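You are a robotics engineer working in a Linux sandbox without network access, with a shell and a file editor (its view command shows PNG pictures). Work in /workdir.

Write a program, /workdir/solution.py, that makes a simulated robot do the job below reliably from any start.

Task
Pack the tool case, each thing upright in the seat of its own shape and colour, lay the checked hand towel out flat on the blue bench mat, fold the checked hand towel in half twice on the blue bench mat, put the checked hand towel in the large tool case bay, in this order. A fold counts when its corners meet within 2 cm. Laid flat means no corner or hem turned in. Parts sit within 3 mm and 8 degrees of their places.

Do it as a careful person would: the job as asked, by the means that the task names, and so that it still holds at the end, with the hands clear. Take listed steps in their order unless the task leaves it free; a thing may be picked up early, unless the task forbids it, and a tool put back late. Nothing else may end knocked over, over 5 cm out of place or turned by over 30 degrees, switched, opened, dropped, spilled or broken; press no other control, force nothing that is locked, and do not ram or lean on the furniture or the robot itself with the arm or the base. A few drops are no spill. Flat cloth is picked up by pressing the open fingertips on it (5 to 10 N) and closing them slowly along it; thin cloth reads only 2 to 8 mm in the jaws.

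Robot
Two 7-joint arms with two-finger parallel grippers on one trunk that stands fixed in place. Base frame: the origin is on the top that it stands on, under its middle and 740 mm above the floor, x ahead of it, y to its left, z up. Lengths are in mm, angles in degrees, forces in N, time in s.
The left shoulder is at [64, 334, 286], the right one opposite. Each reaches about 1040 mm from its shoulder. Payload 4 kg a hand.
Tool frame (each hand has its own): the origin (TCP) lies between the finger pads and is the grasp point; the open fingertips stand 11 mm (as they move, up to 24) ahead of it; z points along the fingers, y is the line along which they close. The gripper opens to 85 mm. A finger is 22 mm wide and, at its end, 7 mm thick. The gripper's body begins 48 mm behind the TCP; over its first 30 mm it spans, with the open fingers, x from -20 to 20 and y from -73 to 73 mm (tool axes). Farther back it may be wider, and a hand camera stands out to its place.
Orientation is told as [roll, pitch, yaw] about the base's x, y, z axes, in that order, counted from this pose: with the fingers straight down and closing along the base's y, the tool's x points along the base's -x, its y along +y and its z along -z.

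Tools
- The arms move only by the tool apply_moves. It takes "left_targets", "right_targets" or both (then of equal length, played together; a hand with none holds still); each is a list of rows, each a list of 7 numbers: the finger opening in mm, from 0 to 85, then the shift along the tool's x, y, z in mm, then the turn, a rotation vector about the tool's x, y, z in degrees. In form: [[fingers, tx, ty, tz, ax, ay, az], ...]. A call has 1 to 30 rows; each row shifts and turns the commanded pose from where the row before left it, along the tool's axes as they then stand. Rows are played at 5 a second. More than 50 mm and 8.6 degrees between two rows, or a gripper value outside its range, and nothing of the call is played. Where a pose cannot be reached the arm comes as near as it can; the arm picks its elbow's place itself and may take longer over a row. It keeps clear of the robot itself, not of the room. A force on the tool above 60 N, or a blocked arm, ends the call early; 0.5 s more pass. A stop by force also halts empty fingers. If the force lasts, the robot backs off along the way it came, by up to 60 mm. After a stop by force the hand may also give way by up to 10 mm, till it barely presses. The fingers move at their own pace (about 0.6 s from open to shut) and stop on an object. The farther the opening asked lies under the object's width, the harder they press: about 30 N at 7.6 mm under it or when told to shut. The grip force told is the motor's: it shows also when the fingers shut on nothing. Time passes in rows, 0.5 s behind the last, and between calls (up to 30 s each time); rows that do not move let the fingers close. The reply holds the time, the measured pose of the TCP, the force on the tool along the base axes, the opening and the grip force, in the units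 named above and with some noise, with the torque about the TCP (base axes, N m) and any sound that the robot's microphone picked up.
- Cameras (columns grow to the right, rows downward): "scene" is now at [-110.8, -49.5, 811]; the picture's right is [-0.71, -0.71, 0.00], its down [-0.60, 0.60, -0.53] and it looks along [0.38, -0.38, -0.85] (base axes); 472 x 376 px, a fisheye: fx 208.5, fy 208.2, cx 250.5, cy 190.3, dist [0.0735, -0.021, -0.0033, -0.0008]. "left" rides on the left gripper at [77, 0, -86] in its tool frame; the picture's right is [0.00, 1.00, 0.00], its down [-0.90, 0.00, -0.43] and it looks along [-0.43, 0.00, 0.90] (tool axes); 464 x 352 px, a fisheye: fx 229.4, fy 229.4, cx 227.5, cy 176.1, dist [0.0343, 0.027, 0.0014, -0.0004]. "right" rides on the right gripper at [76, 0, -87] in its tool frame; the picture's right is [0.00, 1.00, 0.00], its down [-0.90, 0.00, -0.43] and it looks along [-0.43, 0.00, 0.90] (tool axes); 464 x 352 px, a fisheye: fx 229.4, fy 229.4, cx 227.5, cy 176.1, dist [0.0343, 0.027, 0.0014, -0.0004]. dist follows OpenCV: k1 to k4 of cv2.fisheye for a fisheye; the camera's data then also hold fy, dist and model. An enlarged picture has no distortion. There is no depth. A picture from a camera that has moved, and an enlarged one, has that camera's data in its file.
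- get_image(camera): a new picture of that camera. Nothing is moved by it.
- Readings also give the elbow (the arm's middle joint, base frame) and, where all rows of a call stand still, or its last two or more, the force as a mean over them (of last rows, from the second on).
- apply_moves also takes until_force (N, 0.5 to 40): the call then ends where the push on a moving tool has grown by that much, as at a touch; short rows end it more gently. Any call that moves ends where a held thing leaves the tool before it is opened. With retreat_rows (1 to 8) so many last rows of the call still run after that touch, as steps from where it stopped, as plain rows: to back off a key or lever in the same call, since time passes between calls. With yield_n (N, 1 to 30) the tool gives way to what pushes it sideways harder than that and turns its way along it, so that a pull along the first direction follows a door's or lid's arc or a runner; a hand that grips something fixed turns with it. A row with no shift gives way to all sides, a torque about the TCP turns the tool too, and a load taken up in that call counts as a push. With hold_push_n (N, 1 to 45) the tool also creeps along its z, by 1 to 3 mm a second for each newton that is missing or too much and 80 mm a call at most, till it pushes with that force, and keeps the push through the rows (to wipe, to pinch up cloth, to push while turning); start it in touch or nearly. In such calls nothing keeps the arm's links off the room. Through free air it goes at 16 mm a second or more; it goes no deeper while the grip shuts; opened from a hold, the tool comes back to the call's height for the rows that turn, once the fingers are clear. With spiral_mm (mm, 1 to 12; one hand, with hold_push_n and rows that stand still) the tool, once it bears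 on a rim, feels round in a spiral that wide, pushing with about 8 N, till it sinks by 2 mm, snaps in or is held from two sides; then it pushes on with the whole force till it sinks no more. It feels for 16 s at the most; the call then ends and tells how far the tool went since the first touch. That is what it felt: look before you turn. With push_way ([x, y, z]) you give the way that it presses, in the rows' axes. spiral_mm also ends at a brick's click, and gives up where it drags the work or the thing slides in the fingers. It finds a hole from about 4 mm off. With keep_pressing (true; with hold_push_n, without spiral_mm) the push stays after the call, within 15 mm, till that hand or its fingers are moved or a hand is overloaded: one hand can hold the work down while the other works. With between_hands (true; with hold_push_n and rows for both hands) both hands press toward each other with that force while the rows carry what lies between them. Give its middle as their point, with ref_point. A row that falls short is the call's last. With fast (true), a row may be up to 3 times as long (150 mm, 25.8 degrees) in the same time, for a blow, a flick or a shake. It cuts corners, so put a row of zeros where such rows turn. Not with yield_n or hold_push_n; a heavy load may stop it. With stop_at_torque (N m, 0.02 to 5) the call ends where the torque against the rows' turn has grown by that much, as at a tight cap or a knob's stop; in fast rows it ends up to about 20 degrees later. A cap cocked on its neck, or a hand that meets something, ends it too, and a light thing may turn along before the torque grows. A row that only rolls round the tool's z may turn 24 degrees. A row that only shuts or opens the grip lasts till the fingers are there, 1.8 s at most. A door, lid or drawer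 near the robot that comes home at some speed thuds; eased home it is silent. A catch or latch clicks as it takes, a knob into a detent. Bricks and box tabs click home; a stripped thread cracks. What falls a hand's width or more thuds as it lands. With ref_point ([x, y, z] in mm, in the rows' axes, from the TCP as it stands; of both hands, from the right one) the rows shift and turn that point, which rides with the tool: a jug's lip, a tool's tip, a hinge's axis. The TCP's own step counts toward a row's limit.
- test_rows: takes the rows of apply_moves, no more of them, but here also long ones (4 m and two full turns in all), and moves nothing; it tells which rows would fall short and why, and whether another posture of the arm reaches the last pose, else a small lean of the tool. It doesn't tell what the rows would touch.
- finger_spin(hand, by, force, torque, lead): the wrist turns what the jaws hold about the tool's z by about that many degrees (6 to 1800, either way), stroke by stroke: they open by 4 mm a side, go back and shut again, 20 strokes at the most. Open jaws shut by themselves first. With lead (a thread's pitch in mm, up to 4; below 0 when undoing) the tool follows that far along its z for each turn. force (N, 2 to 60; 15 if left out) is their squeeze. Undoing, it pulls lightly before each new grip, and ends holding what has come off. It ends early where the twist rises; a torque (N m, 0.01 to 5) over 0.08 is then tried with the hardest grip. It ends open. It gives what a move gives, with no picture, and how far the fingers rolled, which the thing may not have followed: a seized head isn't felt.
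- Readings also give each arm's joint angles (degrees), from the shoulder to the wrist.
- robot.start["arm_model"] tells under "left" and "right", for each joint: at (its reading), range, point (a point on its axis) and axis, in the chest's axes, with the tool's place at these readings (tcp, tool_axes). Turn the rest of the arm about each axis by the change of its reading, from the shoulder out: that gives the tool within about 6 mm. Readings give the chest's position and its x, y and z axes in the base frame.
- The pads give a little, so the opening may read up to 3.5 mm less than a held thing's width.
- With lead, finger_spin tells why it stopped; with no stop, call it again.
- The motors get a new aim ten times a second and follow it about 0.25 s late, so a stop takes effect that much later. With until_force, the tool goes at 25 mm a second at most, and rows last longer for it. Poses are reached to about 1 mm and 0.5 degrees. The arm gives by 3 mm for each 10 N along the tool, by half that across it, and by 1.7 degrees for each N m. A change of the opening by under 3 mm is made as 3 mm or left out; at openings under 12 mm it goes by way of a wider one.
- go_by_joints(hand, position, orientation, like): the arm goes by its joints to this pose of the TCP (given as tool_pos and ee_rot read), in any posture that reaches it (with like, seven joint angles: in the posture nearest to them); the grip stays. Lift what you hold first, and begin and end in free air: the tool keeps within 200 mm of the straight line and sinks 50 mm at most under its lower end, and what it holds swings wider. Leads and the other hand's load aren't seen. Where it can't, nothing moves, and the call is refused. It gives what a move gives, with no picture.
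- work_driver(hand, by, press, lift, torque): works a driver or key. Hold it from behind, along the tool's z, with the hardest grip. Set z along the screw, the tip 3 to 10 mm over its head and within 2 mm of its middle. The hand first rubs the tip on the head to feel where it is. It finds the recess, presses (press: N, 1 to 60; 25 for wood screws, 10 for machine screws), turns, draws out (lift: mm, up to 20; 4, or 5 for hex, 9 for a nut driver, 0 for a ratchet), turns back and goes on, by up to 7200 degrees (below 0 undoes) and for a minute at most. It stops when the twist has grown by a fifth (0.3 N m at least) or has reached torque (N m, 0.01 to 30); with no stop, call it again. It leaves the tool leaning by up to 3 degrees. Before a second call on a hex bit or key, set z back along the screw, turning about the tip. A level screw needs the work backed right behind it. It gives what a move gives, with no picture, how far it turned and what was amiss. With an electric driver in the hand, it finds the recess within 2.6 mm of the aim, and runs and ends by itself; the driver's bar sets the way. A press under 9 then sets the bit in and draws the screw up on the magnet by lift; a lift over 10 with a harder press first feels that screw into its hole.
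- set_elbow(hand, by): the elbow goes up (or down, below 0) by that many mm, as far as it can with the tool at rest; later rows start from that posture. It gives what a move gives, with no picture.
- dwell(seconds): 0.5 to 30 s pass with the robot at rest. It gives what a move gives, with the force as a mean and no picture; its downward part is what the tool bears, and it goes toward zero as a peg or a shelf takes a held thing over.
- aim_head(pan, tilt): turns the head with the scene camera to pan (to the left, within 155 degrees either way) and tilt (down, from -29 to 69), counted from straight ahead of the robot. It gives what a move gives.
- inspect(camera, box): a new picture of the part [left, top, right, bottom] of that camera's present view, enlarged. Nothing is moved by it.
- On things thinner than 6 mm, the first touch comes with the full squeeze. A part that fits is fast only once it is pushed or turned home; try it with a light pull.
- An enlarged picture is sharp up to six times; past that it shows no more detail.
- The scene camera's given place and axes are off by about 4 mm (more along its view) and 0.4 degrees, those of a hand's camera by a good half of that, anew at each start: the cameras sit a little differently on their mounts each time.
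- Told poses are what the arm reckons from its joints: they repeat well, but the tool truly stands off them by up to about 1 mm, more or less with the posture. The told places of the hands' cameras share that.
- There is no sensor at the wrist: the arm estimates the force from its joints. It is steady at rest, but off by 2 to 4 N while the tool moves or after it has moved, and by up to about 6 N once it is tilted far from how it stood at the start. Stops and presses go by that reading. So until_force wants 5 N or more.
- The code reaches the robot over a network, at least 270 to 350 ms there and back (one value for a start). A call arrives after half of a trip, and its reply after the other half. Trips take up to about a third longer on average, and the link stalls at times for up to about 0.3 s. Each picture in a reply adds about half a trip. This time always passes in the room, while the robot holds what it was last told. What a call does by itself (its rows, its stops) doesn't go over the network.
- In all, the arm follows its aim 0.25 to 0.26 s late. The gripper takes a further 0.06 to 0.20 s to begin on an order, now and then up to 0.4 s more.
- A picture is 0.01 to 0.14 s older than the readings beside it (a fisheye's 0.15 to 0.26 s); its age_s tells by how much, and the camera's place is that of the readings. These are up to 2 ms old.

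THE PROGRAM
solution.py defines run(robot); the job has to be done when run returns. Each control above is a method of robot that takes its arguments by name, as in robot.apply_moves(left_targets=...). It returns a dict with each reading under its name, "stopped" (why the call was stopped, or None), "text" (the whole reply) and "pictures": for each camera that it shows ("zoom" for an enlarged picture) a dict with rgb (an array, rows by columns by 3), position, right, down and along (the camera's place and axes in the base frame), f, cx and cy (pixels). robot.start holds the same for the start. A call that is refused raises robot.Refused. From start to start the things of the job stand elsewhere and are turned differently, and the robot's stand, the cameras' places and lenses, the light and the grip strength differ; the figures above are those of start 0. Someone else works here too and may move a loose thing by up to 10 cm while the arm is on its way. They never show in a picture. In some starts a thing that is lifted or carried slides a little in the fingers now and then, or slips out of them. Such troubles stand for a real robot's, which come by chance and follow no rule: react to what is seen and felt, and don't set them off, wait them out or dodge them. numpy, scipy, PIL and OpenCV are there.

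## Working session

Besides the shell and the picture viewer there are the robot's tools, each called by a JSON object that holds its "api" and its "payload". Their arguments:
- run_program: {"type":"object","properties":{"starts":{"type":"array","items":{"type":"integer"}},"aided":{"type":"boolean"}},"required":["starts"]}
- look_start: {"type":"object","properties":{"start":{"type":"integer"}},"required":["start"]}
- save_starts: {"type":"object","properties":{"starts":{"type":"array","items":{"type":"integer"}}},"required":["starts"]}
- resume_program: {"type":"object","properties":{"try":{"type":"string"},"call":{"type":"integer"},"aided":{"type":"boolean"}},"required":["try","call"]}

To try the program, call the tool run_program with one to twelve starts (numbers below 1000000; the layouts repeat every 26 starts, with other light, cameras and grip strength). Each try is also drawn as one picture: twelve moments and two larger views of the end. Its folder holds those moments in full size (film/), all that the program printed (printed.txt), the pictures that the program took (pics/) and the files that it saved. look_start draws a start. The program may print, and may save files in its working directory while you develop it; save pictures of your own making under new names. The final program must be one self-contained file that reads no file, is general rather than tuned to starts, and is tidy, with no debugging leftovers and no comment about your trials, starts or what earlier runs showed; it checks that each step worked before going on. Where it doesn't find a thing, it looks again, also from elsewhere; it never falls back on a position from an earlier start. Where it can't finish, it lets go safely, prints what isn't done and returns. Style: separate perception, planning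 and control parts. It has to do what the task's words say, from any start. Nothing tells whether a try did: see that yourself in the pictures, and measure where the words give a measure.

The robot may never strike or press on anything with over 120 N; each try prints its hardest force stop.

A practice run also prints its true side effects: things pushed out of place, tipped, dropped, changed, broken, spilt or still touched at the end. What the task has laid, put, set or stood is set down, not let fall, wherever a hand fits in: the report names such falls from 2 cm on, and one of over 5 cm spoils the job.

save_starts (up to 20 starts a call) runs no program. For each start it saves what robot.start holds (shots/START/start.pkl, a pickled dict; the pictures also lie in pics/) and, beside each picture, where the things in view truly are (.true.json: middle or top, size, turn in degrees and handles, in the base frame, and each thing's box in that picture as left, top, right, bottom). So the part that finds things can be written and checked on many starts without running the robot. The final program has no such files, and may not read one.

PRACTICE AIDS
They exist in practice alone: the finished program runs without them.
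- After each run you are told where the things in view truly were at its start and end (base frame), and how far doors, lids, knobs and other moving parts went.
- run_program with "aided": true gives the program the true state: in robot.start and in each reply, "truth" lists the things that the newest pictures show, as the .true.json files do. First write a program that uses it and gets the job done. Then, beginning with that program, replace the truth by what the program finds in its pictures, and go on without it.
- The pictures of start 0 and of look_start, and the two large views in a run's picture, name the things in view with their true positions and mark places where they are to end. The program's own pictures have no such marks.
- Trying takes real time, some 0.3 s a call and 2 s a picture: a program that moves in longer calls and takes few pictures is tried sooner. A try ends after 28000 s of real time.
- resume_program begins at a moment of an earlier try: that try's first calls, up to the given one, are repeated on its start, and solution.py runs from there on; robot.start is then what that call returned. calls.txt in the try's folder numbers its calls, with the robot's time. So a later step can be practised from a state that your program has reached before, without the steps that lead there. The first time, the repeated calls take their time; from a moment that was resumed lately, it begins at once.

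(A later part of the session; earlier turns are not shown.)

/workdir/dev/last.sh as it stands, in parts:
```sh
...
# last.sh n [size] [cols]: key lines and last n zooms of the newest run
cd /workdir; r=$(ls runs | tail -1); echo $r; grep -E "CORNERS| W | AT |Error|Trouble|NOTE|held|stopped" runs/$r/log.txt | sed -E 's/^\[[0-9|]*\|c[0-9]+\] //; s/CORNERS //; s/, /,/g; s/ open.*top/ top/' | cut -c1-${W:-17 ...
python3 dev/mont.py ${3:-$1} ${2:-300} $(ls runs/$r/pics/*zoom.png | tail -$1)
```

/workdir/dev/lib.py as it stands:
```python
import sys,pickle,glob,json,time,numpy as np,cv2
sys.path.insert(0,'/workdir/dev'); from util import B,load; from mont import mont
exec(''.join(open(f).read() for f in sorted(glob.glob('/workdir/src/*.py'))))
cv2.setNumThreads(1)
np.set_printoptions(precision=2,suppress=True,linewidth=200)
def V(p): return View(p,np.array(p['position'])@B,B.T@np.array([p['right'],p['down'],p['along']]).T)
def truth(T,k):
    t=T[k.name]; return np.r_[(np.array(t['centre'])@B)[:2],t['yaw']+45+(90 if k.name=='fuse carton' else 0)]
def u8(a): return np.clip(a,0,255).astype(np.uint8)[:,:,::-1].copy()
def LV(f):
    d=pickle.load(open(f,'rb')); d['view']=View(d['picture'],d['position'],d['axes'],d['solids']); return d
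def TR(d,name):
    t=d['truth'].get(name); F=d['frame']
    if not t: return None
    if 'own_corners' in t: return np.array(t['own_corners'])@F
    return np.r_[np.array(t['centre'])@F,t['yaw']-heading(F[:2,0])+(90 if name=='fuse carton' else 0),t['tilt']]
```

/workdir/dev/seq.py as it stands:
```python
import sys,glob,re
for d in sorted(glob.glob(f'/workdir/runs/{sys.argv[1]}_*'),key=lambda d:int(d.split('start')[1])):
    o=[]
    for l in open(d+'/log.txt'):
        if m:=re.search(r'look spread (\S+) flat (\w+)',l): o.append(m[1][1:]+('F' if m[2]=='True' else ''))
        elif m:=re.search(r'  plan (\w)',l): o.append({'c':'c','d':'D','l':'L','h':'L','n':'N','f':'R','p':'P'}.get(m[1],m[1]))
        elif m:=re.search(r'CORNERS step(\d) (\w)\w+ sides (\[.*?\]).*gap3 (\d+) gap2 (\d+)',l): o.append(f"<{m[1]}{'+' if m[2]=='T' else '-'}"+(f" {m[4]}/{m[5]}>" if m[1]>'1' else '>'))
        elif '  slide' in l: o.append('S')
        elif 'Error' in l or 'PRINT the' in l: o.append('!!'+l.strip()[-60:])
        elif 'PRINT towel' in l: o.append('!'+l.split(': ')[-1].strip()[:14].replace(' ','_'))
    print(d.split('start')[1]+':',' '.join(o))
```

{"api": "run_program", "payload": {"starts": [0,1,2,3,5,6,7,9,11,12,13,15], "aided": true}}

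```text
start 0: the program ran to its end; ended at 952 s after 468 calls; force stops 0; side effects: none; picture: runs/106_start0/film.png
truly, at the start (base frame, mm): solder reel middle [179.0, -442.0, 15.0], turned -141.0 degrees; signal finder middle [254.0, -512.0, 17.0], turned 32.0 degrees; flux tin middle [318.0, -644.0, 11.0], turned -67.0 degrees; aerial splitter middle [394.0, -606.0, 14.0], turned -60.0 degrees; fuse carton middle [450.0, -668.0, 12.0], turned -24.0 degrees; tape roll middle [467.0, -747.0, 10.0], turned -41.0 degrees; meter battery middle [501.0, -810.0, 9.0], turned -27.0 degrees; power adaptor middle [587.0, -825.0, 23.0], turned 40.0 degrees; checked hand towel middle [729.0, -229.0, 20.0], its own corners [[720.0, -305.0, 1.0], [607.0, -207.0, 2.0], [681.0, -145.0, 23.0], [842.0, -226.0, 1.0]], 26% lying open; blue bench mat top [332.0, -269.0, 3.0], turned -45.0 degrees; large tool case bay top [552.0, -530.0, 5.0], turned -45.0 degrees
truly, at the end (base frame, mm): solder reel middle [179.0, -442.0, 15.0], turned -141.0 degrees; signal finder middle [254.0, -512.0, 17.0], turned 32.0 degrees; flux tin middle [318.0, -644.0, 11.0], turned -67.0 degrees; aerial splitter middle [394.0, -606.0, 14.0], turned -60.0 degrees; fuse carton middle [450.0, -668.0, 12.0], turned -24.0 degrees; tape roll middle [467.0, -747.0, 10.0], turned -41.0 degrees; meter battery middle [501.0, -810.0, 9.0], turned -27.0 degrees; power adaptor middle [587.0, -825.0, 23.0], turned 40.0 degrees; checked hand towel middle [381.0, -227.0, 10.0], its own corners [[237.0, -162.0, 9.0], [241.0, -153.0, 4.0], [442.0, -358.0, 4.0], [432.0, -353.0, 4.0]], 36% lying open; blue bench mat top [332.0, -269.0, 3.0], turned -45.0 degrees; large tool case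 bay top [552.0, -530.0, 5.0], turned -45.0 degrees
towel, to be laid flat: the fingers hold no cloth
towel, to be folded twice: only one layer is in the fingers
'enough'
0 22 0

start 1: the program ran to its end; ended at 727 s after 350 calls; force stops 0; side effects: none; picture: runs/106_start1/film.png
truly, at the start (base frame, mm): solder reel middle [183.0, -431.0, 15.0], turned -160.0 degrees; signal finder middle [272.0, -546.0, 17.0], turned 46.0 degrees; flux tin middle [234.0, -493.0, 11.0], turned 138.0 degrees; aerial splitter middle [393.0, -630.0, 14.0], turned 12.0 degrees; fuse carton middle [331.0, -584.0, 12.0], turned 70.0 degrees; tape roll middle [453.0, -687.0, 10.0], turned -71.0 degrees; meter battery middle [506.0, -786.0, 9.0], turned 42.0 degrees; power adaptor middle [582.0, -822.0, 23.0], turned 143.0 degrees; checked hand towel middle [736.0, -272.0, 18.0], its own corners [[732.0, -341.0, 1.0], [607.0, -272.0, 2.0], [673.0, -214.0, 22.0], [891.0, -256.0, 25.0]], 31% lying open; blue bench mat top [332.0, -269.0, 3.0], turned -45.0 degrees; large tool case bay top [552.0, -530.0, 5.0], turned -45.0 degrees; tool case middle [605.0, -583.0, 18.0], turned -45.0 degrees
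truly, at the end (base frame, mm): solder reel middle [183.0, -431.0, 15.0], turned -160.0 degrees; signal finder middle [272.0, -546.0, 17.0], turned 46.0 degrees; flux tin middle [234.0, -493.0, 11.0], turned 138.0 degrees; aerial splitter middle [393.0, -630.0, 14.0], turned 12.0 degrees; fuse carton middle [331.0, -584.0, 12.0], turned 70.0 degrees; tape roll middle [453.0, -687.0, 10.0], turned -71.0 degrees; meter battery middle [506.0, -786.0, 9.0], turned 42.0 degrees; power adaptor middle [582.0, -822.0, 23.0], turned 143.0 degrees; checked hand towel middle [545.0, -523.0, 13.0], its own corners [[441.0, -525.0, 11.0], [449.0, -536.0, 11.0], [421.0, -554.0, 6.0], [440.0, -542.0, 12.0]], 26% lying open; blue bench mat top [332.0, -269.0, 3.0], turned -45.0 degrees; large tool case bay top [552.0, -530.0, 5.0], turned -45.0 degrees; tool case middle [605.0, -583.0, 18.0], turned -45.0 degrees
4 16 2

start 2: the program ran to its end; ended at 814 s after 405 calls; force stops 0; side effects: none; picture: runs/106_start2/film.png
truly, at the start (base frame, mm): solder reel middle [227.0, -470.0, 15.0], turned -146.0 degrees; signal finder middle [272.0, -550.0, 17.0], turned 72.0 degrees; flux tin middle [182.0, -400.0, 11.0], turned -103.0 degrees; aerial splitter middle [335.0, -629.0, 14.0], turned -76.0 degrees; fuse carton middle [445.0, -650.0, 12.0], turned -127.0 degrees; tape roll middle [431.0, -732.0, 10.0], turned -99.0 degrees; meter battery middle [526.0, -777.0, 9.0], turned -133.0 degrees; power adaptor middle [566.0, -833.0, 23.0], turned -47.0 degrees; checked hand towel middle [669.0, -272.0, 19.0], its own corners [[649.0, -323.0, 1.0], [561.0, -227.0, 2.0], [594.0, -211.0, 1.0], [771.0, -286.0, 1.0]], 21% lying open; blue bench mat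 top [332.0, -269.0, 3.0], turned -45.0 degrees; large tool case bay top [552.0, -530.0, 5.0], turned -45.0 degrees
truly, at the end (base frame, mm): solder reel middle [227.0, -470.0, 15.0], turned -146.0 degrees; signal finder middle [272.0, -550.0, 17.0], turned 72.0 degrees; flux tin middle [182.0, -400.0, 11.0], turned -103.0 degrees; aerial splitter middle [335.0, -629.0, 14.0], turned -76.0 degrees; fuse carton middle [445.0, -650.0, 12.0], turned -127.0 degrees; tape roll middle [431.0, -732.0, 10.0], turned -99.0 degrees; meter battery middle [526.0, -777.0, 9.0], turned -133.0 degrees; power adaptor middle [566.0, -833.0, 23.0], turned -47.0 degrees; checked hand towel middle [347.0, -257.0, 6.0], its own corners [[575.0, -306.0, 4.0], [398.0, -481.0, 4.0], [122.0, -205.0, 10.0], [285.0, -37.0, 4.0]], 92% lying open; blue bench mat top [332.0, -269.0, 3.0], turned -45.0 degrees; large tool case bay top [552.0, -530.0, 5.0], turned -45.0 degrees
towel, to be laid flat: the fingers hold no cloth
towel, to be folded twice: only one layer is in the fingers
towel, to be folded once: the fingers hold no cloth
towel, to be folded once: the fingers hold no cloth
towel, to be folded once: the fingers hold no cloth
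'enough'
0 21 0

start 3: the program ran to its end; ended at 879 s after 453 calls; force stops 0; side effects: none; picture: runs/106_start3/film.png
truly, at the start (base frame, mm): solder reel middle [172.0, -413.0, 15.0], turned -13.0 degrees; signal finder middle [259.0, -521.0, 17.0], turned 127.0 degrees; flux tin middle [306.0, -597.0, 11.0], turned 53.0 degrees; aerial splitter middle [379.0, -615.0, 14.0], turned -105.0 degrees; fuse carton middle [410.0, -684.0, 12.0], turned -62.0 degrees; tape roll middle [449.0, -745.0, 10.0], turned -56.0 degrees; meter battery middle [540.0, -761.0, 9.0], turned 41.0 degrees; power adaptor middle [590.0, -827.0, 23.0], turned 50.0 degrees; checked hand towel middle [703.0, -238.0, 23.0], its own corners [[706.0, -314.0, 1.0], [574.0, -245.0, 2.0], [639.0, -192.0, 8.0], [803.0, -220.0, 1.0]], 23% lying open; blue bench mat top [332.0, -269.0, 3.0], turned -45.0 degrees; large tool case bay top [552.0, -530.0, 5.0], turned -45.0 degrees; tool case middle [605.0, -583.0, 18.0], turned -45.0 degrees
truly, at the end (base frame, mm): solder reel middle [172.0, -413.0, 15.0], turned -13.0 degrees; signal finder middle [259.0, -521.0, 17.0], turned 127.0 degrees; flux tin middle [306.0, -597.0, 11.0], turned 53.0 degrees; aerial splitter middle [379.0, -615.0, 14.0], turned -105.0 degrees; fuse carton middle [410.0, -684.0, 12.0], turned -62.0 degrees; tape roll middle [449.0, -745.0, 10.0], turned -56.0 degrees; meter battery middle [540.0, -761.0, 9.0], turned 41.0 degrees; power adaptor middle [590.0, -827.0, 23.0], turned 50.0 degrees; checked hand towel middle [512.0, -96.0, 6.0], its own corners [[609.0, -223.0, 14.0], [592.0, -236.0, 1.0], [310.0, -59.0, 8.0], [346.0, 13.0, 11.0]], 53% lying open; blue bench mat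 top [332.0, -269.0, 3.0], turned -45.0 degrees; large tool case bay top [552.0, -530.0, 5.0], turned -45.0 degrees
towel, to be laid flat: a move was stopped: stopped in row 3 (right hand): the held thing left the tool; the commanded pose is now the measured one
towel, to be laid flat: the fingers hold no cloth
towel, to be laid flat: a move was stopped: stopped in row 4 (left hand): the held thing left the tool; the commanded pose is now the measured one
towel, to be folded twice: only one layer is in the fingers
'enough'
0 21 0

start 5: the program ran to its end; ended at 901 s after 429 calls; force stops 0; side effects: none; picture: runs/106_start5/film.png
truly, at the start (base frame, mm): solder reel middle [184.0, -495.0, 15.0], turned 69.0 degrees; signal finder middle [256.0, -540.0, 17.0], turned 43.0 degrees; flux tin middle [287.0, -605.0, 11.0], turned -20.0 degrees; aerial splitter middle [351.0, -658.0, 14.0], turned 45.0 degrees; fuse carton middle [383.0, -687.0, 12.0], turned 138.0 degrees; tape roll middle [455.0, -695.0, 10.0], turned -132.0 degrees; meter battery middle [491.0, -750.0, 9.0], turned 70.0 degrees; power adaptor middle [558.0, -808.0, 23.0], turned 44.0 degrees; checked hand towel middle [696.0, -190.0, 22.0], its own corners [[689.0, -255.0, 1.0], [564.0, -183.0, 2.0], [660.0, -127.0, 1.0], [811.0, -204.0, 1.0]], 27% lying open; blue bench mat top [332.0, -269.0, 3.0], turned -45.0 degrees; large tool case bay top [552.0, -530.0, 5.0], turned -45.0 degrees
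truly, at the end (base frame, mm): solder reel middle [184.0, -495.0, 15.0], turned 69.0 degrees; signal finder middle [256.0, -540.0, 17.0], turned 43.0 degrees; flux tin middle [287.0, -605.0, 11.0], turned -20.0 degrees; aerial splitter middle [351.0, -658.0, 14.0], turned 45.0 degrees; fuse carton middle [383.0, -687.0, 12.0], turned 138.0 degrees; tape roll middle [455.0, -695.0, 10.0], turned -132.0 degrees; meter battery middle [491.0, -750.0, 9.0], turned 70.0 degrees; power adaptor middle [558.0, -808.0, 23.0], turned 44.0 degrees; checked hand towel middle [281.0, -263.0, 10.0], its own corners [[397.0, -477.0, 22.0], [322.0, -245.0, 4.0], [259.0, -27.0, 16.0], [130.0, -225.0, 4.0]], 44% lying open; blue bench mat top [332.0, -269.0, 3.0], turned -45.0 degrees; large tool case bay top [552.0, -530.0, 5.0], turned -45.0 degrees
towel, to be laid flat: the fingers hold no cloth
towel, to be folded twice: only one layer is in the fingers
'enough'
0 21 1

start 6: the program ran to its end; ended at 967 s after 479 calls; force stops 0; side effects: none; picture: runs/106_start6/film.png
truly, at the start (base frame, mm): solder reel middle [230.0, -521.0, 15.0], turned -146.0 degrees; signal finder middle [157.0, -435.0, 17.0], turned 116.0 degrees; flux tin middle [323.0, -541.0, 11.0], turned -148.0 degrees; aerial splitter middle [346.0, -647.0, 14.0], turned -172.0 degrees; fuse carton middle [433.0, -668.0, 12.0], turned -70.0 degrees; tape roll middle [268.0, -584.0, 10.0], turned 142.0 degrees; meter battery middle [470.0, -744.0, 9.0], turned 11.0 degrees; power adaptor middle [559.0, -823.0, 23.0], turned -30.0 degrees; checked hand towel middle [657.0, -214.0, 22.0], its own corners [[667.0, -289.0, 1.0], [530.0, -219.0, 2.0], [620.0, -153.0, 10.0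], [711.0, -300.0, 17.0]], 25% lying open; blue bench mat top [332.0, -269.0, 3.0], turned -45.0 degrees; large tool case bay top [552.0, -530.0, 5.0], turned -45.0 degrees; tool case middle [605.0, -583.0, 18.0], turned -45.0 degrees
truly, at the end (base frame, mm): solder reel middle [230.0, -521.0, 15.0], turned -146.0 degrees; signal finder middle [157.0, -435.0, 17.0], turned 116.0 degrees; flux tin middle [323.0, -541.0, 11.0], turned -148.0 degrees; aerial splitter middle [346.0, -647.0, 14.0], turned -172.0 degrees; fuse carton middle [433.0, -668.0, 12.0], turned -70.0 degrees; tape roll middle [268.0, -584.0, 10.0], turned 142.0 degrees; meter battery middle [470.0, -744.0, 9.0], turned 11.0 degrees; power adaptor middle [559.0, -823.0, 23.0], turned -30.0 degrees; checked hand towel middle [553.0, -524.0, 10.0], its own corners [[440.0, -547.0, 6.0], [461.0, -545.0, 15.0], [439.0, -545.0, 21.0], [450.0, -536.0, 18.0]], 25% lying open; blue bench mat top [332.0, -269.0, 3.0], turned -45.0 degrees; large tool case bay top [552.0, -530.0, 5.0], turned -45.0 degrees; tool case middle [605.0, -583.0, 18.0], turned -45.0 degrees
towel, to be laid flat: the fingers hold no cloth
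towel, to be laid flat: the fingers hold no cloth
4 22 1

start 7: the program ran to its end; ended at 885 s after 434 calls; force stops 0; side effects: none; picture: runs/106_start7/film.png
truly, at the start (base frame, mm): solder reel middle [269.0, -480.0, 15.0], turned -136.0 degrees; signal finder middle [169.0, -443.0, 17.0], turned 62.0 degrees; flux tin middle [335.0, -571.0, 11.0], turned 112.0 degrees; aerial splitter middle [393.0, -614.0, 14.0], turned 162.0 degrees; fuse carton middle [249.0, -544.0, 12.0], turned 48.0 degrees; tape roll middle [420.0, -700.0, 10.0], turned -11.0 degrees; meter battery middle [503.0, -800.0, 9.0], turned 165.0 degrees; power adaptor middle [588.0, -827.0, 23.0], turned 51.0 degrees; checked hand towel middle [713.0, -225.0, 22.0], its own corners [[693.0, -289.0, 1.0], [576.0, -203.0, 2.0], [685.0, -142.0, 8.0], [827.0, -214.0, 1.0]], 27% lying open; blue bench mat top [332.0, -269.0, 3.0], turned -45.0 degrees; large tool case bay top [552.0, -530.0, 5.0], turned -45.0 degrees; tool case middle [605.0, -583.0, 18.0], turned -45.0 degrees
truly, at the end (base frame, mm): signal finder middle [169.0, -443.0, 17.0], turned 62.0 degrees; flux tin middle [335.0, -571.0, 11.0], turned 112.0 degrees; aerial splitter middle [393.0, -614.0, 14.0], turned 162.0 degrees; tape roll middle [420.0, -700.0, 10.0], turned -11.0 degrees; meter battery middle [503.0, -800.0, 9.0], turned 165.0 degrees; power adaptor middle [588.0, -827.0, 23.0], turned 51.0 degrees; checked hand towel middle [483.0, -118.0, 8.0], its own corners [[679.0, -254.0, 20.0], [449.0, -239.0, 4.0], [355.0, 72.0, 3.0], [328.0, -121.0, 14.0]], 50% lying open; blue bench mat top [332.0, -269.0, 3.0], turned -45.0 degrees; large tool case bay top [552.0, -530.0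, 5.0], turned -45.0 degrees
towel, to be folded twice: only one layer is in the fingers
towel, to be laid flat: the fingers hold no cloth
towel, to be laid flat: the fingers hold no cloth
towel, to be laid flat: a move was stopped: stopped in row 13 (right hand): the held thing left the tool; the commanded pose is now the measured one
'enough'
0 21 0

start 9: the program ran to its end; ended at 918 s after 451 calls; force stops 0; side effects: none; picture: runs/106_start9/film.png
truly, at the start (base frame, mm): solder reel middle [288.0, -554.0, 15.0], turned 153.0 degrees; signal finder middle [223.0, -499.0, 17.0], turned 45.0 degrees; flux tin middle [353.0, -568.0, 11.0], turned -50.0 degrees; aerial splitter middle [374.0, -643.0, 14.0], turned 58.0 degrees; fuse carton middle [423.0, -674.0, 12.0], turned -42.0 degrees; tape roll middle [443.0, -748.0, 10.0], turned -129.0 degrees; meter battery middle [543.0, -766.0, 9.0], turned -58.0 degrees; power adaptor middle [571.0, -840.0, 23.0], turned 57.0 degrees; checked hand towel middle [658.0, -225.0, 24.0], its own corners [[665.0, -280.0, 1.0], [540.0, -219.0, 2.0], [615.0, -164.0, 42.0], [785.0, -229.0, 1.0]], 21% lying open; blue bench mat top [332.0, -269.0, 3.0], turned -45.0 degrees; large tool case bay top [552.0, -530.0, 5.0], turned -45.0 degrees; tool case middle [605.0, -583.0, 18.0], turned -45.0 degrees
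truly, at the end (base frame, mm): solder reel middle [288.0, -554.0, 15.0], turned 153.0 degrees; signal finder middle [223.0, -499.0, 17.0], turned 45.0 degrees; flux tin middle [353.0, -568.0, 11.0], turned -50.0 degrees; aerial splitter middle [374.0, -643.0, 14.0], turned 58.0 degrees; fuse carton middle [423.0, -674.0, 12.0], turned -42.0 degrees; tape roll middle [443.0, -748.0, 10.0], turned -129.0 degrees; meter battery middle [543.0, -766.0, 9.0], turned -58.0 degrees; power adaptor middle [571.0, -840.0, 23.0], turned 57.0 degrees; checked hand towel middle [271.0, -284.0, 10.0], its own corners [[384.0, -485.0, 22.0], [315.0, -288.0, 10.0], [235.0, -50.0, 19.0], [126.0, -261.0, 4.0]], 42% lying open; blue bench mat top [332.0, -269.0, 3.0], turned -45.0 degrees; large tool case bay top [552.0, -530.0, 5.0], turned -45.0 degrees
towel, to be laid flat: the fingers hold no cloth
towel, to be laid flat: the fingers hold no cloth
towel, to be laid flat: the fingers hold no cloth
'enough'
0 21 0

start 11: the program ran to its end; ended at 879 s after 433 calls; force stops 0; side effects: none; picture: runs/106_start11/film.png
truly, at the start (base frame, mm): solder reel middle [158.0, -398.0, 15.0], turned -87.0 degrees; signal finder middle [244.0, -496.0, 17.0], turned -146.0 degrees; flux tin middle [294.0, -593.0, 11.0], turned 87.0 degrees; aerial splitter middle [350.0, -663.0, 14.0], turned 175.0 degrees; fuse carton middle [446.0, -667.0, 12.0], turned -23.0 degrees; tape roll middle [405.0, -725.0, 10.0], turned 139.0 degrees; meter battery middle [503.0, -777.0, 9.0], turned 119.0 degrees; power adaptor middle [574.0, -813.0, 23.0], turned 135.0 degrees; checked hand towel middle [736.0, -216.0, 22.0], its own corners [[737.0, -274.0, 1.0],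 [608.0, -202.0, 2.0], [688.0, -162.0, 14.0], [854.0, -257.0, 23.0]], 22% lying open; blue bench mat top [332.0, -269.0, 3.0], turned -45.0 degrees; large tool case bay top [552.0, -530.0, 5.0], turned -45.0 degrees
truly, at the end (base frame, mm): solder reel middle [158.0, -398.0, 15.0], turned -87.0 degrees; signal finder middle [244.0, -496.0, 17.0], turned -146.0 degrees; flux tin middle [294.0, -593.0, 11.0], turned 87.0 degrees; aerial splitter middle [350.0, -663.0, 14.0], turned 175.0 degrees; fuse carton middle [446.0, -667.0, 12.0], turned -23.0 degrees; tape roll middle [405.0, -725.0, 10.0], turned 139.0 degrees; meter battery middle [503.0, -777.0, 9.0], turned 119.0 degrees; power adaptor middle [574.0, -813.0, 23.0], turned 135.0 degrees; checked hand towel middle [338.0, -175.0, 13.0], its own corners [[495.0, -276.0, 20.0], [498.0, -261.0, 11.0], [239.0, -116.0, 6.0], [242.0, -144.0, 6.0]], 37% lying open; blue bench mat top [332.0, -269.0, 3.0], turned -45.0 degrees; large tool case bay top [552.0, -530.0, 5.0], turned -45.0 degrees
towel, to be folded twice: only one layer is in the fingers
towel, to be folded twice: only one layer is in the fingers
'enough'
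0 21 0

start 12: the program ran to its end; ended at 905 s after 443 calls; force stops 0; side effects: none; picture: runs/106_start12/film.png
truly, at the start (base frame, mm): solder reel middle [222.0, -487.0, 15.0], turned 125.0 degrees; signal finder middle [272.0, -537.0, 17.0], turned 30.0 degrees; flux tin middle [387.0, -606.0, 11.0], turned 24.0 degrees; aerial splitter middle [333.0, -652.0, 14.0], turned -1.0 degrees; fuse carton middle [408.0, -696.0, 12.0], turned -47.0 degrees; tape roll middle [448.0, -737.0, 10.0], turned -135.0 degrees; meter battery middle [540.0, -764.0, 9.0], turned 178.0 degrees; power adaptor middle [578.0, -858.0, 23.0], turned 77.0 degrees; checked hand towel middle [722.0, -271.0, 19.0], its own corners [[699.0, -346.0, 1.0], [587.0, -257.0, 2.0], [680.0, -196.0, 10.0], [828.0, -266.0, 1.0]], 28% lying open; blue bench mat top [332.0, -269.0, 3.0], turned -45.0 degrees; large tool case bay top [552.0, -530.0, 5.0], turned -45.0 degrees; tool case middle [605.0, -583.0, 18.0], turned -45.0 degrees
truly, at the end (base frame, mm): solder reel middle [222.0, -487.0, 15.0], turned 125.0 degrees; signal finder middle [272.0, -537.0, 17.0], turned 30.0 degrees; flux tin middle [387.0, -606.0, 11.0], turned 24.0 degrees; aerial splitter middle [333.0, -652.0, 14.0], turned -1.0 degrees; fuse carton middle [408.0, -696.0, 12.0], turned -47.0 degrees; tape roll middle [448.0, -737.0, 10.0], turned -135.0 degrees; meter battery middle [540.0, -764.0, 9.0], turned 178.0 degrees; power adaptor middle [578.0, -858.0, 23.0], turned 77.0 degrees; checked hand towel middle [345.0, -272.0, 5.0], its own corners [[577.0, -318.0, 11.0], [381.0, -472.0, 4.0], [116.0, -224.0, 7.0], [300.0, -41.0, 4.0]], 97% lying open; blue bench mat top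 [332.0, -269.0, 3.0], turned -45.0 degrees; large tool case bay top [552.0, -530.0, 5.0], turned -45.0 degrees
towel, to be laid flat: the fingers hold no cloth
towel, to be laid flat: the fingers hold no cloth
towel, to be laid flat: a move was stopped: stopped in row 3 (left hand): the held thing left the tool; the commanded pose is now the measured one
'enough'
0 21 1

start 13: the program ran to its end; ended at 863 s after 428 calls; force stops 0; side effects: none; picture: runs/106_start13/film.png
truly, at the start (base frame, mm): solder reel middle [187.0, -425.0, 15.0], turned 133.0 degrees; signal finder middle [281.0, -545.0, 17.0], turned 20.0 degrees; flux tin middle [477.0, -703.0, 11.0], turned 48.0 degrees; aerial splitter middle [392.0, -608.0, 14.0], turned 131.0 degrees; fuse carton middle [382.0, -689.0, 12.0], turned -40.0 degrees; tape roll middle [430.0, -755.0, 10.0], turned 39.0 degrees; meter battery middle [543.0, -776.0, 9.0], turned 51.0 degrees; power adaptor middle [583.0, -828.0, 23.0], turned 44.0 degrees; checked hand towel middle [683.0, -181.0, 21.0], its own corners [[669.0, -244.0, 1.0], [560.0, -153.0, 2.0], [652.0, -105.0, 7.0], [774.0, -171.0, 1.0]], 24% lying open; blue bench mat top [332.0, -269.0, 3.0], turned -45.0 degrees; large tool case bay top [552.0, -530.0, 5.0], turned -45.0 degrees; lamp starter middle [-7.0, -78.0, 17.0], turned -45.0 degrees
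truly, at the end (base frame, mm): solder reel middle [187.0, -425.0, 15.0], turned 133.0 degrees; signal finder middle [281.0, -545.0, 17.0], turned 20.0 degrees; flux tin middle [477.0, -703.0, 11.0], turned 48.0 degrees; aerial splitter middle [392.0, -608.0, 14.0], turned 131.0 degrees; fuse carton middle [382.0, -689.0, 12.0], turned -40.0 degrees; tape roll middle [430.0, -755.0, 10.0], turned 39.0 degrees; meter battery middle [543.0, -776.0, 9.0], turned 51.0 degrees; power adaptor middle [583.0, -828.0, 23.0], turned 44.0 degrees; checked hand towel middle [339.0, -269.0, 5.0], its own corners [[572.0, -315.0, 4.0], [402.0, -481.0, 4.0], [125.0, -199.0, 4.0], [296.0, -36.0, 4.0]], 93% lying open; blue bench mat top [332.0, -269.0, 3.0], turned -45.0 degrees; large tool case bay top [552.0, -530.0, 5.0], turned -45.0 degrees
towel, to be laid flat: the fingers hold no cloth
'enough'
0 21 1

start 15: the program ran to its end; ended at 746 s after 367 calls; force stops 0; side effects: none; picture: runs/106_start15/film.png
truly, at the start (base frame, mm): solder reel middle [206.0, -446.0, 15.0], turned 4.0 degrees; signal finder middle [249.0, -516.0, 17.0], turned 45.0 degrees; flux tin middle [349.0, -559.0, 11.0], turned 72.0 degrees; aerial splitter middle [307.0, -617.0, 14.0], turned -62.0 degrees; fuse carton middle [358.0, -672.0, 12.0], turned 53.0 degrees; tape roll middle [423.0, -730.0, 10.0], turned -45.0 degrees; meter battery middle [507.0, -778.0, 9.0], turned 57.0 degrees; power adaptor middle [585.0, -815.0, 23.0], turned -62.0 degrees; checked hand towel middle [692.0, -292.0, 19.0], its own corners [[651.0, -366.0, 1.0], [577.0, -237.0, 2.0], [642.0, -231.0, 19.0], [774.0, -297.0, 4.0]], 25% lying open; blue bench mat top [332.0, -269.0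, 3.0], turned -45.0 degrees; large tool case bay top [552.0, -530.0, 5.0], turned -45.0 degrees; tool case middle [605.0, -583.0, 18.0], turned -45.0 degrees
truly, at the end (base frame, mm): solder reel middle [206.0, -446.0, 15.0], turned 4.0 degrees; signal finder middle [249.0, -516.0, 17.0], turned 45.0 degrees; flux tin middle [349.0, -559.0, 11.0], turned 72.0 degrees; aerial splitter middle [307.0, -617.0, 14.0], turned -62.0 degrees; fuse carton middle [358.0, -672.0, 12.0], turned 53.0 degrees; tape roll middle [423.0, -730.0, 10.0], turned -45.0 degrees; meter battery middle [507.0, -778.0, 9.0], turned 57.0 degrees; power adaptor middle [585.0, -815.0, 23.0], turned -62.0 degrees; checked hand towel middle [549.0, -523.0, 10.0], its own corners [[432.0, -539.0, 11.0], [447.0, -530.0, 18.0], [432.0, -538.0, 6.0], [434.0, -537.0, 8.0]], 26% lying open; blue bench mat top [332.0, -269.0, 3.0], turned -45.0 degrees; large tool case bay top [552.0, -530.0, 5.0], turned -45.0 degrees; tool case middle [605.0, -583.0, 18.0], turned -45.0 degrees
towel, to be laid flat: the fingers hold no cloth
towel, to be folded twice: only one layer is in the fingers
4 17 1
```

```bash
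cd /workdir; python3 dev/seq.py 106; python3 dev/folds.py 106 2>&1 | cut -c1-150
```

```text
0: .25 c .41 D .57 L .49 L .48 L .48 D .57 L .50 D .58 L .54 D .56 L .51 L .52 L !the_fingers_ho .53 c .40 c .47 D .55 L .82 R .94 S .00F <1+> .51 <2+ 11/8> !only_one_layer .36 <2- 11/11>
1: .29 c .51 D .58 L .95 R .96 S .00F <1+> .50 <2+ 3/3> .26 <3+ 9/8> .22 <4+ 22/21> <3- 22/21> P .52 D .56 L .96 R .92 S .99F <1+> .50 <2+ 14/14> .26 <3+ 20/20> .23 <4+ 36/35>
2: .20 c .42 L !the_fingers_ho .42 L .71 L .97 R .96 S .00F <1+> .50 <2+ 6/6> !only_one_layer .35 <2- 8/8> c .31 c .47 L .97 R .95 S .00F <1+> !the_fingers_ho .91 R .89 S .99F <1+> !the_fingers_ho .89 R .87 S .99F <1+> !the_fingers_ho .91
3: .22 c .49 D !the_held_thing .50 D .57 L !the_fingers_ho .31 L .55 L .97 R !the_held_thing .82 N .88 R .93 N .90 R .95 L .87 L .86 N .84 L .94 S .99F <1+> .51 <2+ 7/7> !only_one_layer .36 <2- 4/4> c .32 L .52
5: .27 c .46 D .55 L .90 R !the_fingers_ho .92 N .95 R .95 S .98F <1+> .50 <2+ 3/3> .26 <3+ 16/16> .23 <4+ 23/22> <3- 23/22> P .63 D .53 L .94 R .88 S .99F <1+> .50 <2+ 3/3> !only_one_layer .37 <2- 9/9> c .51 D .56 L .42
6: .24 c !the_fingers_ho .24 c .36 c .43 D !the_fingers_ho .43 L .75 D .51 D .53 L .43 L .39 L .39 c .28 c .42 D .51 D .51 D .46 L .59 L .89 R .95 S .00F <1+> .51 <2+ 22/22> .26 <3+ 25/25> .24 <4+ 23/22>
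7: .26 c .48 D .56 L .89 S .99F <1+> .50 <2+ 25/22> !only_one_layer .35 <2- 27/22> c .41 L .60 L .62 L !the_fingers_ho .60 L .51 L .51 c .58 D .52 D .53 c .49 L !the_fingers_ho .48 D !the_held_thing .24 c .26 D .48
9: .21 c .31 c .48 D .57 L !the_fingers_ho .29 L !the_fingers_ho .32 L .39 L .56 L .39 c .52 D .48 L .80 D .58 L .76 L .80 L !the_fingers_ho .75 c .50 D .57 L .38 D .49 L .40
11: .22 c .55 D .57 L .90 R .94 S .99F <1+> .49 <2+ 24/24> !only_one_layer .35 <2- 45/44> c .52 D .55 L .47 L .45 D .55 c .57 D .54 L .85 R .93 S .99F <1+> .50 <2+ 6/6> !only_one_layer .34 <2- 6/5> c .37
12: .25 c .48 D .54 L .72 c .56 D .54 L .88 R .86 S .98F <1+> .50 <2+ 6/3> .26 <3+ 12/11> .23 <4+ 12/11> <3- 12/11> P .70 D !the_fingers_ho .73 D !the_fingers_ho .73 D !the_held_thing .76 D .56 L .86 N .79 L .91 N .95
13: .23 c .52 D .56 L .92 R .92 S .00F <1+> .51 <2+ 4/3> .26 <3+ 16/16> .24 <4+ 12/10> <3- 12/10> P .42 D .58 c .56 L .93 R .82 N !the_fingers_ho .81 N .89 R .89 S .92 N .88 L .90 S .94
15: .22 c .46 D .57 D !the_fingers_ho .56 L .92 R .88 S .00F <1+> .51 <2+ 9/3> !only_one_layer .36 <2- 22/20> c .38 c .62 D .56 L .96 R .95 S .01F <1+> .51 <2+ 8/4> .26 <3+ 12/8> .24 <4+ 21/17>
0 c427 flat [390,276,393,271] 1.0 top 17
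0 c447  F1 T [403,139,395,136] w [2.5,2.8] top [223,46,19] [615,42,4] bottom-top [3,7,-8] [5,2,0] gap 11 z 24
0 c459 ! folded twice: only one layer is in the fingers
1 c132 flat [387,274,389,275] 0.99 top 10
1 c152  F1 T [393,137,388,137] w [2.7,2.7] top [226,41,7] [623,37,5] bottom-top [1,1,-2] [2,2,-1] gap 3 z 14
1 c175   F2 T [201,139,199,138] w [3.1,4.7] gathered 26 26 top [434,54,11] next [3,0,-5] [-1,0,-6] [-5,-3,-7] GAP 9 z 18
1 c192   BAY T [130,188,127,183] w [33.9,5.5] top [689,-61,14] next [3,-18,0] [3,-18,-6] [1,-20,-7] GAP 21 z 37
1 c290 flat [390,275,387,272] 1.0 top 10
1 c310  F1 T [398,139,392,137] w [2.0,2.3] top [229,49,19] [619,39,7] bottom-top [5,13,-2] [1,-2,-2] gap 14 z 28
1 c333   F2 T [201,139,201,140] w [2.7,3.5] gathered 25 20 top [429,49,10] next [3,-2,-2] [5,16,-5] [-5,-1,-6] GAP 20 z 23
1 c350   BAY T [126,182,134,191] w [33.9,4.7] top [696,-65,11] next [-13,2,0] [-2,-11,1] [-7,-33,-5] GAP 36 z 37
2 c148 flat [390,276,387,274] 1.0 top 12
2 c168  F1 T [396,137,387,137] w [2.0,2.5] top [224,51,4] [619,44,6] bottom-top [1,5,0] [1,1,-1] gap 6 z 32
2 c180 ! folded twice: only one layer is in the fingers
2 c280 flat [388,274,388,276] 1.0 top 17
2 c289 ! folded once: the fingers hold no cloth
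2 c333 flat [386,273,386,276] 1.0 top 12
2 c342 ! folded once: the fingers hold no cloth
2 c387 flat [388,273,385,276] 1.0 top 12
2 c396 ! folded once: the fingers hold no cloth
3 c371 flat [388,273,389,273] 1.0 top 12
3 c391  F1 T [399,138,396,136] w [1.9,2.9] top [226,39,4] [620,43,4] bottom-top [7,-2,0] [3,1,0] gap 7 z 15
3 c403 ! folded twice: only one layer is in the fingers
5 c171 flat [384,271,390,273] 1.0 top 19
5 c191  F1 T [394,135,388,139] w [2.3,2.9] top [228,47,5] [621,43,10] bottom-top [2,-1,-1] [3,0,-1] gap 3 z 15
5 c214   F2 T [201,139,200,138] w [3.2,4.0] gathered 28 22 top [431,62,12] next [0,-3,-1] [3,8,-8] [-9,-3,-5] GAP 17 z 22
5 c231   BAY T [131,201,133,177] w [34.4,10.1] top [696,-60,13] next [-2,-3,-2] [-5,8,-7] [-4,19,-7] GAP 23 z 27
5 c327 flat [385,272,389,274] 1.0 top 11
5 c347  F1 T [392,138,390,137] w [2.9,2.3] top [228,44,5] [625,45,5] bottom-top [-3,2,-1] [-3,-2,-1] gap 3 z 11
5 c359 ! folded twice: only one layer is in the fingers
6 c419 flat [388,272,392,274] 0.99 top 27
6 c439  F1 T [396,137,395,137] w [2.8,2.8] top [231,44,4] [624,41,6] bottom-top [17,15,0] [1,2,-1] gap 22 z 16
6 c462   F2 T [206,139,201,137] w [2.8,4.8] gathered 28 22 top [424,48,12] next [12,2,3] [-5,21,0] [-10,1,-8] GAP 26 z 25
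6 c479   BAY T [140,195,130,196] w [34.0,4.4] top [697,-62,18] next [-1,-14,3] [14,1,-3] [1,-15,-12] GAP 22 z 26
7 c111 flat [382,272,387,275] 0.99 top 21
7 c131  F1 T [392,139,392,132] w [2.4,2.4] top [229,58,17] [615,40,5] bottom-top [-5,-20,-13] [-13,17,-1] gap 25 z 21
7 c143 ! folded twice: only one layer is in the fingers
11 c132 flat [387,272,386,272] 1.0 top 11
11 c152  F1 T [390,133,395,136] w [2.1,2.9] top [219,58,8] [615,41,6] bottom-top [11,-21,-2] [5,2,0] gap 24 z 18
11 c164 ! folded twice: only one layer is in the fingers
11 c375 flat [385,273,388,273] 1.0 top 13
11 c395  F1 T [393,137,388,137] w [2.9,2.9] top [227,44,10] [616,40,9] bottom-top [0,0,-2] [6,1,-1] gap 6 z 17
11 c407 ! folded twice: only one layer is in the fingers
12 c193 flat [387,271,384,274] 0.99 top 12
12 c213  F1 T [392,134,388,137] w [2.4,2.4] top [227,44,12] [622,42,5] bottom-top [-2,-2,-5] [-1,0,-1] gap 6 z 13
12 c236   F2 T [200,137,199,138] w [3.2,5.1] gathered 25 23 top [432,60,9] next [1,-5,-3] [2,-6,-5] [-6,-9,-5] GAP 12 z 19
12 c253   BAY T [134,186,127,188] w [34.0,6.8] top [691,-62,12] next [-5,-1,-3] [2,-7,-4] [1,-10,-6] GAP 12 z 30
13 c132 flat [386,275,389,275] 1.0 top 11
13 c152  F1 T [399,135,390,140] w [2.5,2.9] top [231,43,13] [625,35,9] bottom-top [1,1,-2] [-2,3,-2] gap 4 z 16
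13 c175   F2 T [201,143,203,136] w [3.2,4.0] gathered 27 26 top [435,43,8] next [-2,-1,-1] [0,10,-4] [-13,0,-3] GAP 16 z 21
13 c192   BAY T [135,194,129,191] w [34.0,7.6] top [688,-67,13] next [1,-5,-1] [8,-7,-5] [6,-9,-7] GAP 13 z 29
15 c153 flat [387,273,390,273] 0.99 top 11
15 c173  F1 T [390,138,392,138] w [2.4,2.9] top [227,44,13] [624,43,6] bottom-top [2,-2,-9] [-1,-2,-2] gap 9 z 13
15 c185 ! folded twice: only one layer is in the fingers
15 c307 flat [390,277,392,273] 1.0 top 13
15 c327  F1 T [396,140,396,137] w [2.4,2.4] top [225,42,5] [620,41,11] bottom-top [0,1,-1] [4,-1,-7] gap 8 z 14
15 c350   F2 T [202,140,201,138] w [3.1,5.2] gathered 28 26 top [433,56,15] next [5,0,-9] [3,1,-11] [-3,-2,-11] GAP 12 z 18
15 c367   BAY T [131,193,132,197] w [34.0,7.2] top [691,-57,18] next [-4,-17,-7] [-4,-14,-10] [-5,-16,-12] GAP 21 z 29
```

```bash
cd /workdir; for s in 0 2 3 5 11 15 12; do echo s$s; grep -E "AT (across)|CORNERS step[2] T|only one" runs/106_start$s/log.txt | sed -E 's/^\[[0-9|]*\|c[0-9]+\] //; s/CORNERS //; s/, /,/g; s/AT across //' | head -5 | cut -c1-120; done; grep -E "gather|press<" runs/106_start2/log.txt | head -6 | cut -c1-330
```

```text
s0
step2 True sides [403,139,395,136] [[223,46,19],[226,53,11],[620,44,4],[615,42,4]] gap3 11 gap2 8 open 0.52 top 24.0
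gather [[232,60,22],[235,67,13],[612,52,4],[606,49,4]] [(3.5,29),(40.5,1)]
carry [[233,66,21],[236,72,14],[609,63,4],[604,60,4]] [(3.2,30),(40.5,2)]
gather [[244,55,17],[239,67,4],[606,62,4],[596,58,4]] [(3.2,29),(6.0,8)]
carry [[252,55,15],[248,65,4],[595,60,4],[584,57,4]] [(3.2,30),(2.5,29)]
s2
step2 True sides [396,137,387,137] [[620,45,5],[619,44,6],[224,51,4],[225,56,4]] gap3 6 gap2 6 open 0.51 top 32.0
gather [[615,57,5],[615,56,6],[230,68,5],[231,72,4]] [(4.0,22),(40.5,3)]
carry [[613,68,5],[612,67,6],[231,73,5],[231,76,4]] [(3.5,23),(40.5,3)]
gather [[601,60,5],[600,59,6],[244,64,5],[244,68,5]] [(3.2,23),(2.8,23)]
carry [[593,59,5],[591,58,6],[252,62,5],[251,66,6]] [(3.2,22),(2.5,23)]
s3
step2 True sides [399,138,396,136] [[226,39,4],[233,37,4],[623,44,4],[620,43,4]] gap3 7 gap2 7 open 0.51 top 15.0
gather [[231,64,4],[236,60,4],[620,58,6],[618,56,6]] [(4.5,5),(40.3,1)]
carry [[233,71,4],[235,66,4],[619,65,6],[617,63,7]] [(1.9,22),(40.8,1)]
gather [[250,56,4],[248,59,4],[607,59,4],[602,58,6]] [(1.9,23),(3.2,22)]
carry [[261,57,4],[257,59,4],[592,51,4],[588,51,6]] [(1.9,23),(3.2,22)]
s5
step2 True sides [394,135,388,139] [[228,47,5],[230,46,4],[624,43,9],[621,43,10]] gap3 3 gap2 3 open 0.51 top 15.0
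gather [[233,69,5],[235,67,4],[620,54,10],[618,53,11]] [(7.6,8),(41.2,1)]
carry [[235,81,5],[237,79,4],[619,61,9],[617,60,10]] [(3.2,22),(41.6,1)]
gather [[250,69,4],[247,71,4],[607,55,8],[604,55,9]] [(3.2,22),(6.8,6)]
carry [[259,67,4],[257,69,4],[595,50,9],[592,50,10]] [(3.2,22),(3.6,22)]
s11
step2 True sides [390,133,395,136] [[219,58,8],[230,37,6],[620,43,6],[615,41,6]] gap3 24 gap2 24 open 0.51 top 18.0
gather [[224,77,7],[232,54,5],[617,60,6],[612,58,6]] [(2.9,41),(40.1,0)]
carry [[228,90,7],[233,65,6],[615,68,5],[610,65,6]] [(2.9,40),(40.1,1)]
gather [[241,78,7],[244,58,4],[607,68,8],[580,51,4]] [(2.9,42),(2.5,41)]
carry [[253,68,7],[253,56,5],[602,65,7],[567,40,4]] [(2.9,41),(2.5,41)]
s15
step2 True sides [390,138,392,138] [[227,44,13],[229,42,4],[623,41,4],[624,43,6]] gap3 9 gap2 3 open 0.51 top 13.0
gather [[234,71,16],[233,67,4],[620,60,4],[619,63,6]] [(2.4,33),(40.0,1)]
carry [[237,80,16],[236,76,4],[621,64,4],[619,67,6]] [(2.4,33),(40.0,0)]
gather [[251,62,15],[239,76,4],[613,60,4],[607,59,5]] [(2.4,33),(4.8,6)]
carry [[261,58,17],[249,73,4],[604,57,4],[597,55,5]] [(2.4,33),(2.4,32)]
s12
step2 True sides [392,134,388,137] [[227,44,12],[225,42,7],[621,42,4],[622,42,5]] gap3 6 gap2 3 open 0.51 top 13.0
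gather [[234,71,12],[232,70,7],[618,52,4],[620,52,5]] [(3.2,32),(40.8,1)]
carry [[236,79,12],[233,78,7],[618,58,4],[619,59,5]] [(3.2,33),(40.8,0)]
gather [[249,67,11],[243,70,8],[605,53,4],[607,55,5]] [(3.2,32),(5.9,14)]
carry [[262,63,12],[257,65,8],[595,50,4],[596,51,6]] [(3.2,33),(5.9,14)]
[340|385|c176] press<fold_across l [426.3 174.6  29.4 269.4  -0.6 -29.8  40. ] e[ 1.1 -1.2 -0.3  0. ] w40.5 gf1.4 F[-1.6  1.8 10.7] j[52, 64, 27, 65, -57, 72, -55] el235 r [420.9  59.2  27.7 269.3   0.2   0.5  40. ] e[ 0.4  0.1 -0.4  0.1] w41.5 gf2.7 F[-0.1 -1.7 10.5] j[11, 32, -4, 137, 10, 12, 20] el-8 
[344|399|c177] gather<fold_across l [425.7 172.1  30.9 269.3  -0.6 -30.4   0. ] e[-0.6 -3.4 -0.1 -0.1] w4.0 gf22.3 F[-2.8 -1.2 13. ] j[52, 64, 26, 65, -57, 72, -54] el237 
[344|399|c177] AT across gather [[615, 57, 5], [615, 56, 6], [230, 68, 5], [231, 72, 4]] [(4.0, 22), (40.5, 3)]
[351|414|c179] gather<fold_across r [421.5  60.5  29.4 269.1   0.4   0.5   0. ] e[ 0.7  1.3 -0.5 -0.2] w2.8 gf22.9 F[-2.1 -1.6 25.2] j[12, 31, -4, 136, 10, 12, 20] el-9 
[351|414|c179] AT across gather [[601, 60, 5], [600, 59, 6], [244, 64, 5], [244, 68, 5]] [(3.2, 23), (2.8, 23)]
```

```bash
cd /workdir; cat dev/tw.py | head -50; cat src/b_see.py | sed -n 1,125p
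```

```text
from lib import *
MATP=Placed(MAT,np.array([425.,44.5]))
def draw(c,truth=None,label='',extra=()):
    p=c.plan; im=u8(p.rgb); px=lambda a:tuple(np.round((np.array(a)[:2]-p.corner)/p.step).astype(int).tolist())
    cv2.polylines(im,[np.round((c.outline-p.corner)/p.step).astype(np.int32)],True,(0,255,0),1)
    if truth is not None:
        for t in truth: cv2.circle(im,px(p.where(t[None,:2],t[2:3])[0]),5,(255,0,255),2)
    for t in c.tips:
        for s,h in zip(t.sides,t.hems): cv2.line(im,px(t.at),px(t.at+40*s),(0,int(255*h),int(255*h)),2)
    for e in extra: cv2.drawMarker(im,px(e),(255,255,0),cv2.MARKER_CROSS,12,2)
    lo,hi=np.maximum(np.array(px(c.outline.min(0)-30)),0),np.array(px(c.outline.max(0)+30)); im=np.ascontiguousarray(im[lo[1]:hi[1],lo[0]:hi[0]][::-1])
    for t in c.tips:
        x,y=np.array(px(t.at-12*t.inward))-lo; cv2.putText(im,f'{t.sure*9.99:.0f}',(int(x)-5,int(im.shape[0]-y)+5),0,.6,(0,0,0),2)
    cv2.putText(im,f'{label} {c.spread:.2f}'+('' if c.whole else ' CUT'),(2,14),0,.5,(255,255,255),3);cv2.putText(im,f'{label} {c.spread:.2f}'+('' if c.whole else ' CUT'),(2,14),0,.5,(0,0,0),1)
    return im
if __name__=='__main__':
    ims=[]
    for f in ['runs/011_start0/pics/087_zoom','runs/010_start0/pics/063_zoom','runs/010_start0/pics/085_zoom','runs/013_start0/pics/123_zoom','runs/009_start0/pics/042_zoom','runs/009_start0/pics/059_zoom']:
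        t=time.time(); c=Cloth.find(V(load(f)),np.array([420.,120]),620,MATP); c.tips; print(time.time()-t,rectangle(c.outline)); ims.append(draw(c))
    mont(ims,'view/a.png',3,480)


# =============================================================================
# Perception: pictures and plan views
# =============================================================================

class View:
    """A picture with its camera's place and axes (right, down, along) in the bench frame.

    in_the_way holds clouds of points, each round a solid that hides what lies behind it.
    """

    def __init__(self, picture, position, axes, in_the_way=()):
        self.picture, self.position, self.axes, self.in_the_way = picture, position, axes, in_the_way
        self.wide = picture.get("model") == "fisheye"

    @cached_property
    def clear(self):
        clear = np.zeros(self.rgb.shape[:2], np.uint8)
        clear[3:-3, 3:-3] = 1
        for solid in self.in_the_way:
            hull = cv2.convexHull(np.clip(self.pixels(solid), -9000, 9000).astype(np.int32))
            cv2.fillConvexPoly(clear, hull, 0)
            cv2.polylines(clear, [hull], True, 0, int(self.picture["f"] / 18))
        return clear > 0

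    @cached_property
    def rgb(self):
        return np.ascontiguousarray(self.picture["rgb"], np.float32)

    @cached_property
    def bench(self):
        """The colour of the bare bench in this picture's light, or a usual one if none shows."""
        small = self.rgb[::4, ::4]
        warmth, light = chroma(small)[..., 0], brightness(small)
        bare = (light > np.percentile(light, 95) - 0.4) & (warmth > 0.03) & (warmth < 0.45)
        if bare.mean() < (0.04 if self.wide else 0.17):
            return np.float32([[[1.0, 0.92, 0.76]]]) * np.percentile(small.max(-1), 97)
        return np.median(small[bare], 0)[None, None]

    def corrected(self, error):
        turn = Rotation.from_rotvec(error[3:], degrees=True).as_matrix()
        return View(self.picture, self.position + self.axes @ error[:3], self.axes @ turn, self.in_the_way)

    def pixels(self, points):
        x, y, z = np.moveaxis((points - self.position) @ self.axes, -1, 0)
        lens = self.picture
        if self.wide:
            radius = np.hypot(x, y) + 1e-9
            angle = np.arctan2(radius, z)
            bent = angle * (1 + sum(k * angle ** (2 * i + 2) for i, k in enumerate(lens["dist"])))
            scale = np.where(angle < 1.2, bent, 3 * angle) / radius
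        else:
            scale = 1 / np.maximum(z, 1e-3)
        return np.stack([lens["cx"] + lens["f"] * x * scale,
                         lens["cy"] + lens.get("fy", lens["f"]) * y * scale], -1)

    def shows(self, points):
        last = np.array(self.clear.shape[::-1]) - 1
        columns, rows = np.moveaxis(np.clip(self.pixels(points), 0, last).astype(int), -1, 0)
        return self.clear[rows, columns]


class Plan:
    """A view redrawn as seen from straight above, true to scale at height z."""

    def __init__(self, view, middle, size, z, step):
        self.view, self.z, self.step = view, z, step
        self.corner = np.asarray(middle, float) - np.asarray(size) / 2
        columns, rows = np.ceil(np.broadcast_to(size, 2) / step).astype(int)
        self.grid = self.corner + step * np.stack(np.meshgrid(np.arange(columns), np.arange(rows)), -1)
        points = at_height(self.grid, z)
        pixels = view.pixels(points).astype(np.float32)
        self.rgb = cv2.remap(view.rgb, pixels, None, cv2.INTER_LINEAR, borderMode=cv2.BORDER_REPLICATE)
        self.seen = view.shows(points)

    def blur(self, image, sigma):
        return cv2.GaussianBlur(np.asarray(image, np.float32), (0, 0), sigma / self.step)

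    def disc(self, diameter):
        size = int(diameter / self.step) // 2 * 2 + 1
        return cv2.getStructuringElement(cv2.MORPH_ELLIPSE, (size, size))

    def closed(self, mask, gap):
        return cv2.morphologyEx(mask.astype(np.uint8), cv2.MORPH_CLOSE, self.disc(gap)) > 0

    def bridged(self, image, gap):
        """A grey image with its dips filled in, where they are narrower than the gap."""
        return cv2.morphologyEx(image.astype(np.float32), cv2.MORPH_CLOSE, self.disc(gap))

    def opened(self, mask, width):
        return cv2.morphologyEx(mask.astype(np.uint8), cv2.MORPH_OPEN, self.disc(width)) > 0

    def sample(self, image, points):
        cells = ((points - self.corner) / self.step).astype(np.float32)
        flat = cells.reshape(-1, cells.shape[-2], 2)
        values = cv2.remap(np.asarray(image, np.float32), flat, None, cv2.INTER_LINEAR)
        return values.reshape(cells.shape[:-1] + np.shape(image)[2:])

    def where(self, points, z):
        """Where points that lie at another height show in this plan."""
        eye = self.view.position
        scale = (eye[2] - self.z) / (eye[2] - np.asarray(z, float))
        return eye[:2] + (points - eye[:2]) * scale[..., None]

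    def blobs(self, mask, least_area):
        """Outer contours of a mask's patches, the largest first."""
        found, _ = cv2.findContours(mask.astype(np.uint8), cv2.RETR_EXTERNAL, cv2.CHAIN_APPROX_NONE)
        contours = [self.corner + self.step * c[:, 0].astype(float) for c in found]
        return sorted((c for c in contours if area(c) >= least_area), key=area, reverse=True)

    def filled(self, contour):
        mask = np.zeros(self.seen.shape, np.uint8)
        cv2.fillPoly(mask, [np.round((contour - self.corner) / self.step).astype(np.int32)], 1)
        return mask > 0


def area(contour):
    return cv2.contourArea(contour.astype(np.float32))


def rectangle(contour):
    """Middle, length, width and direction of the smallest rectangle round a contour."""
    middle, (a, b), angle = cv2.minAreaRect(contour.astype(np.float32))
    return np.array(middle), max(a, b), min(a, b), wrap(angle if a >= b else angle + 90, 180)
```

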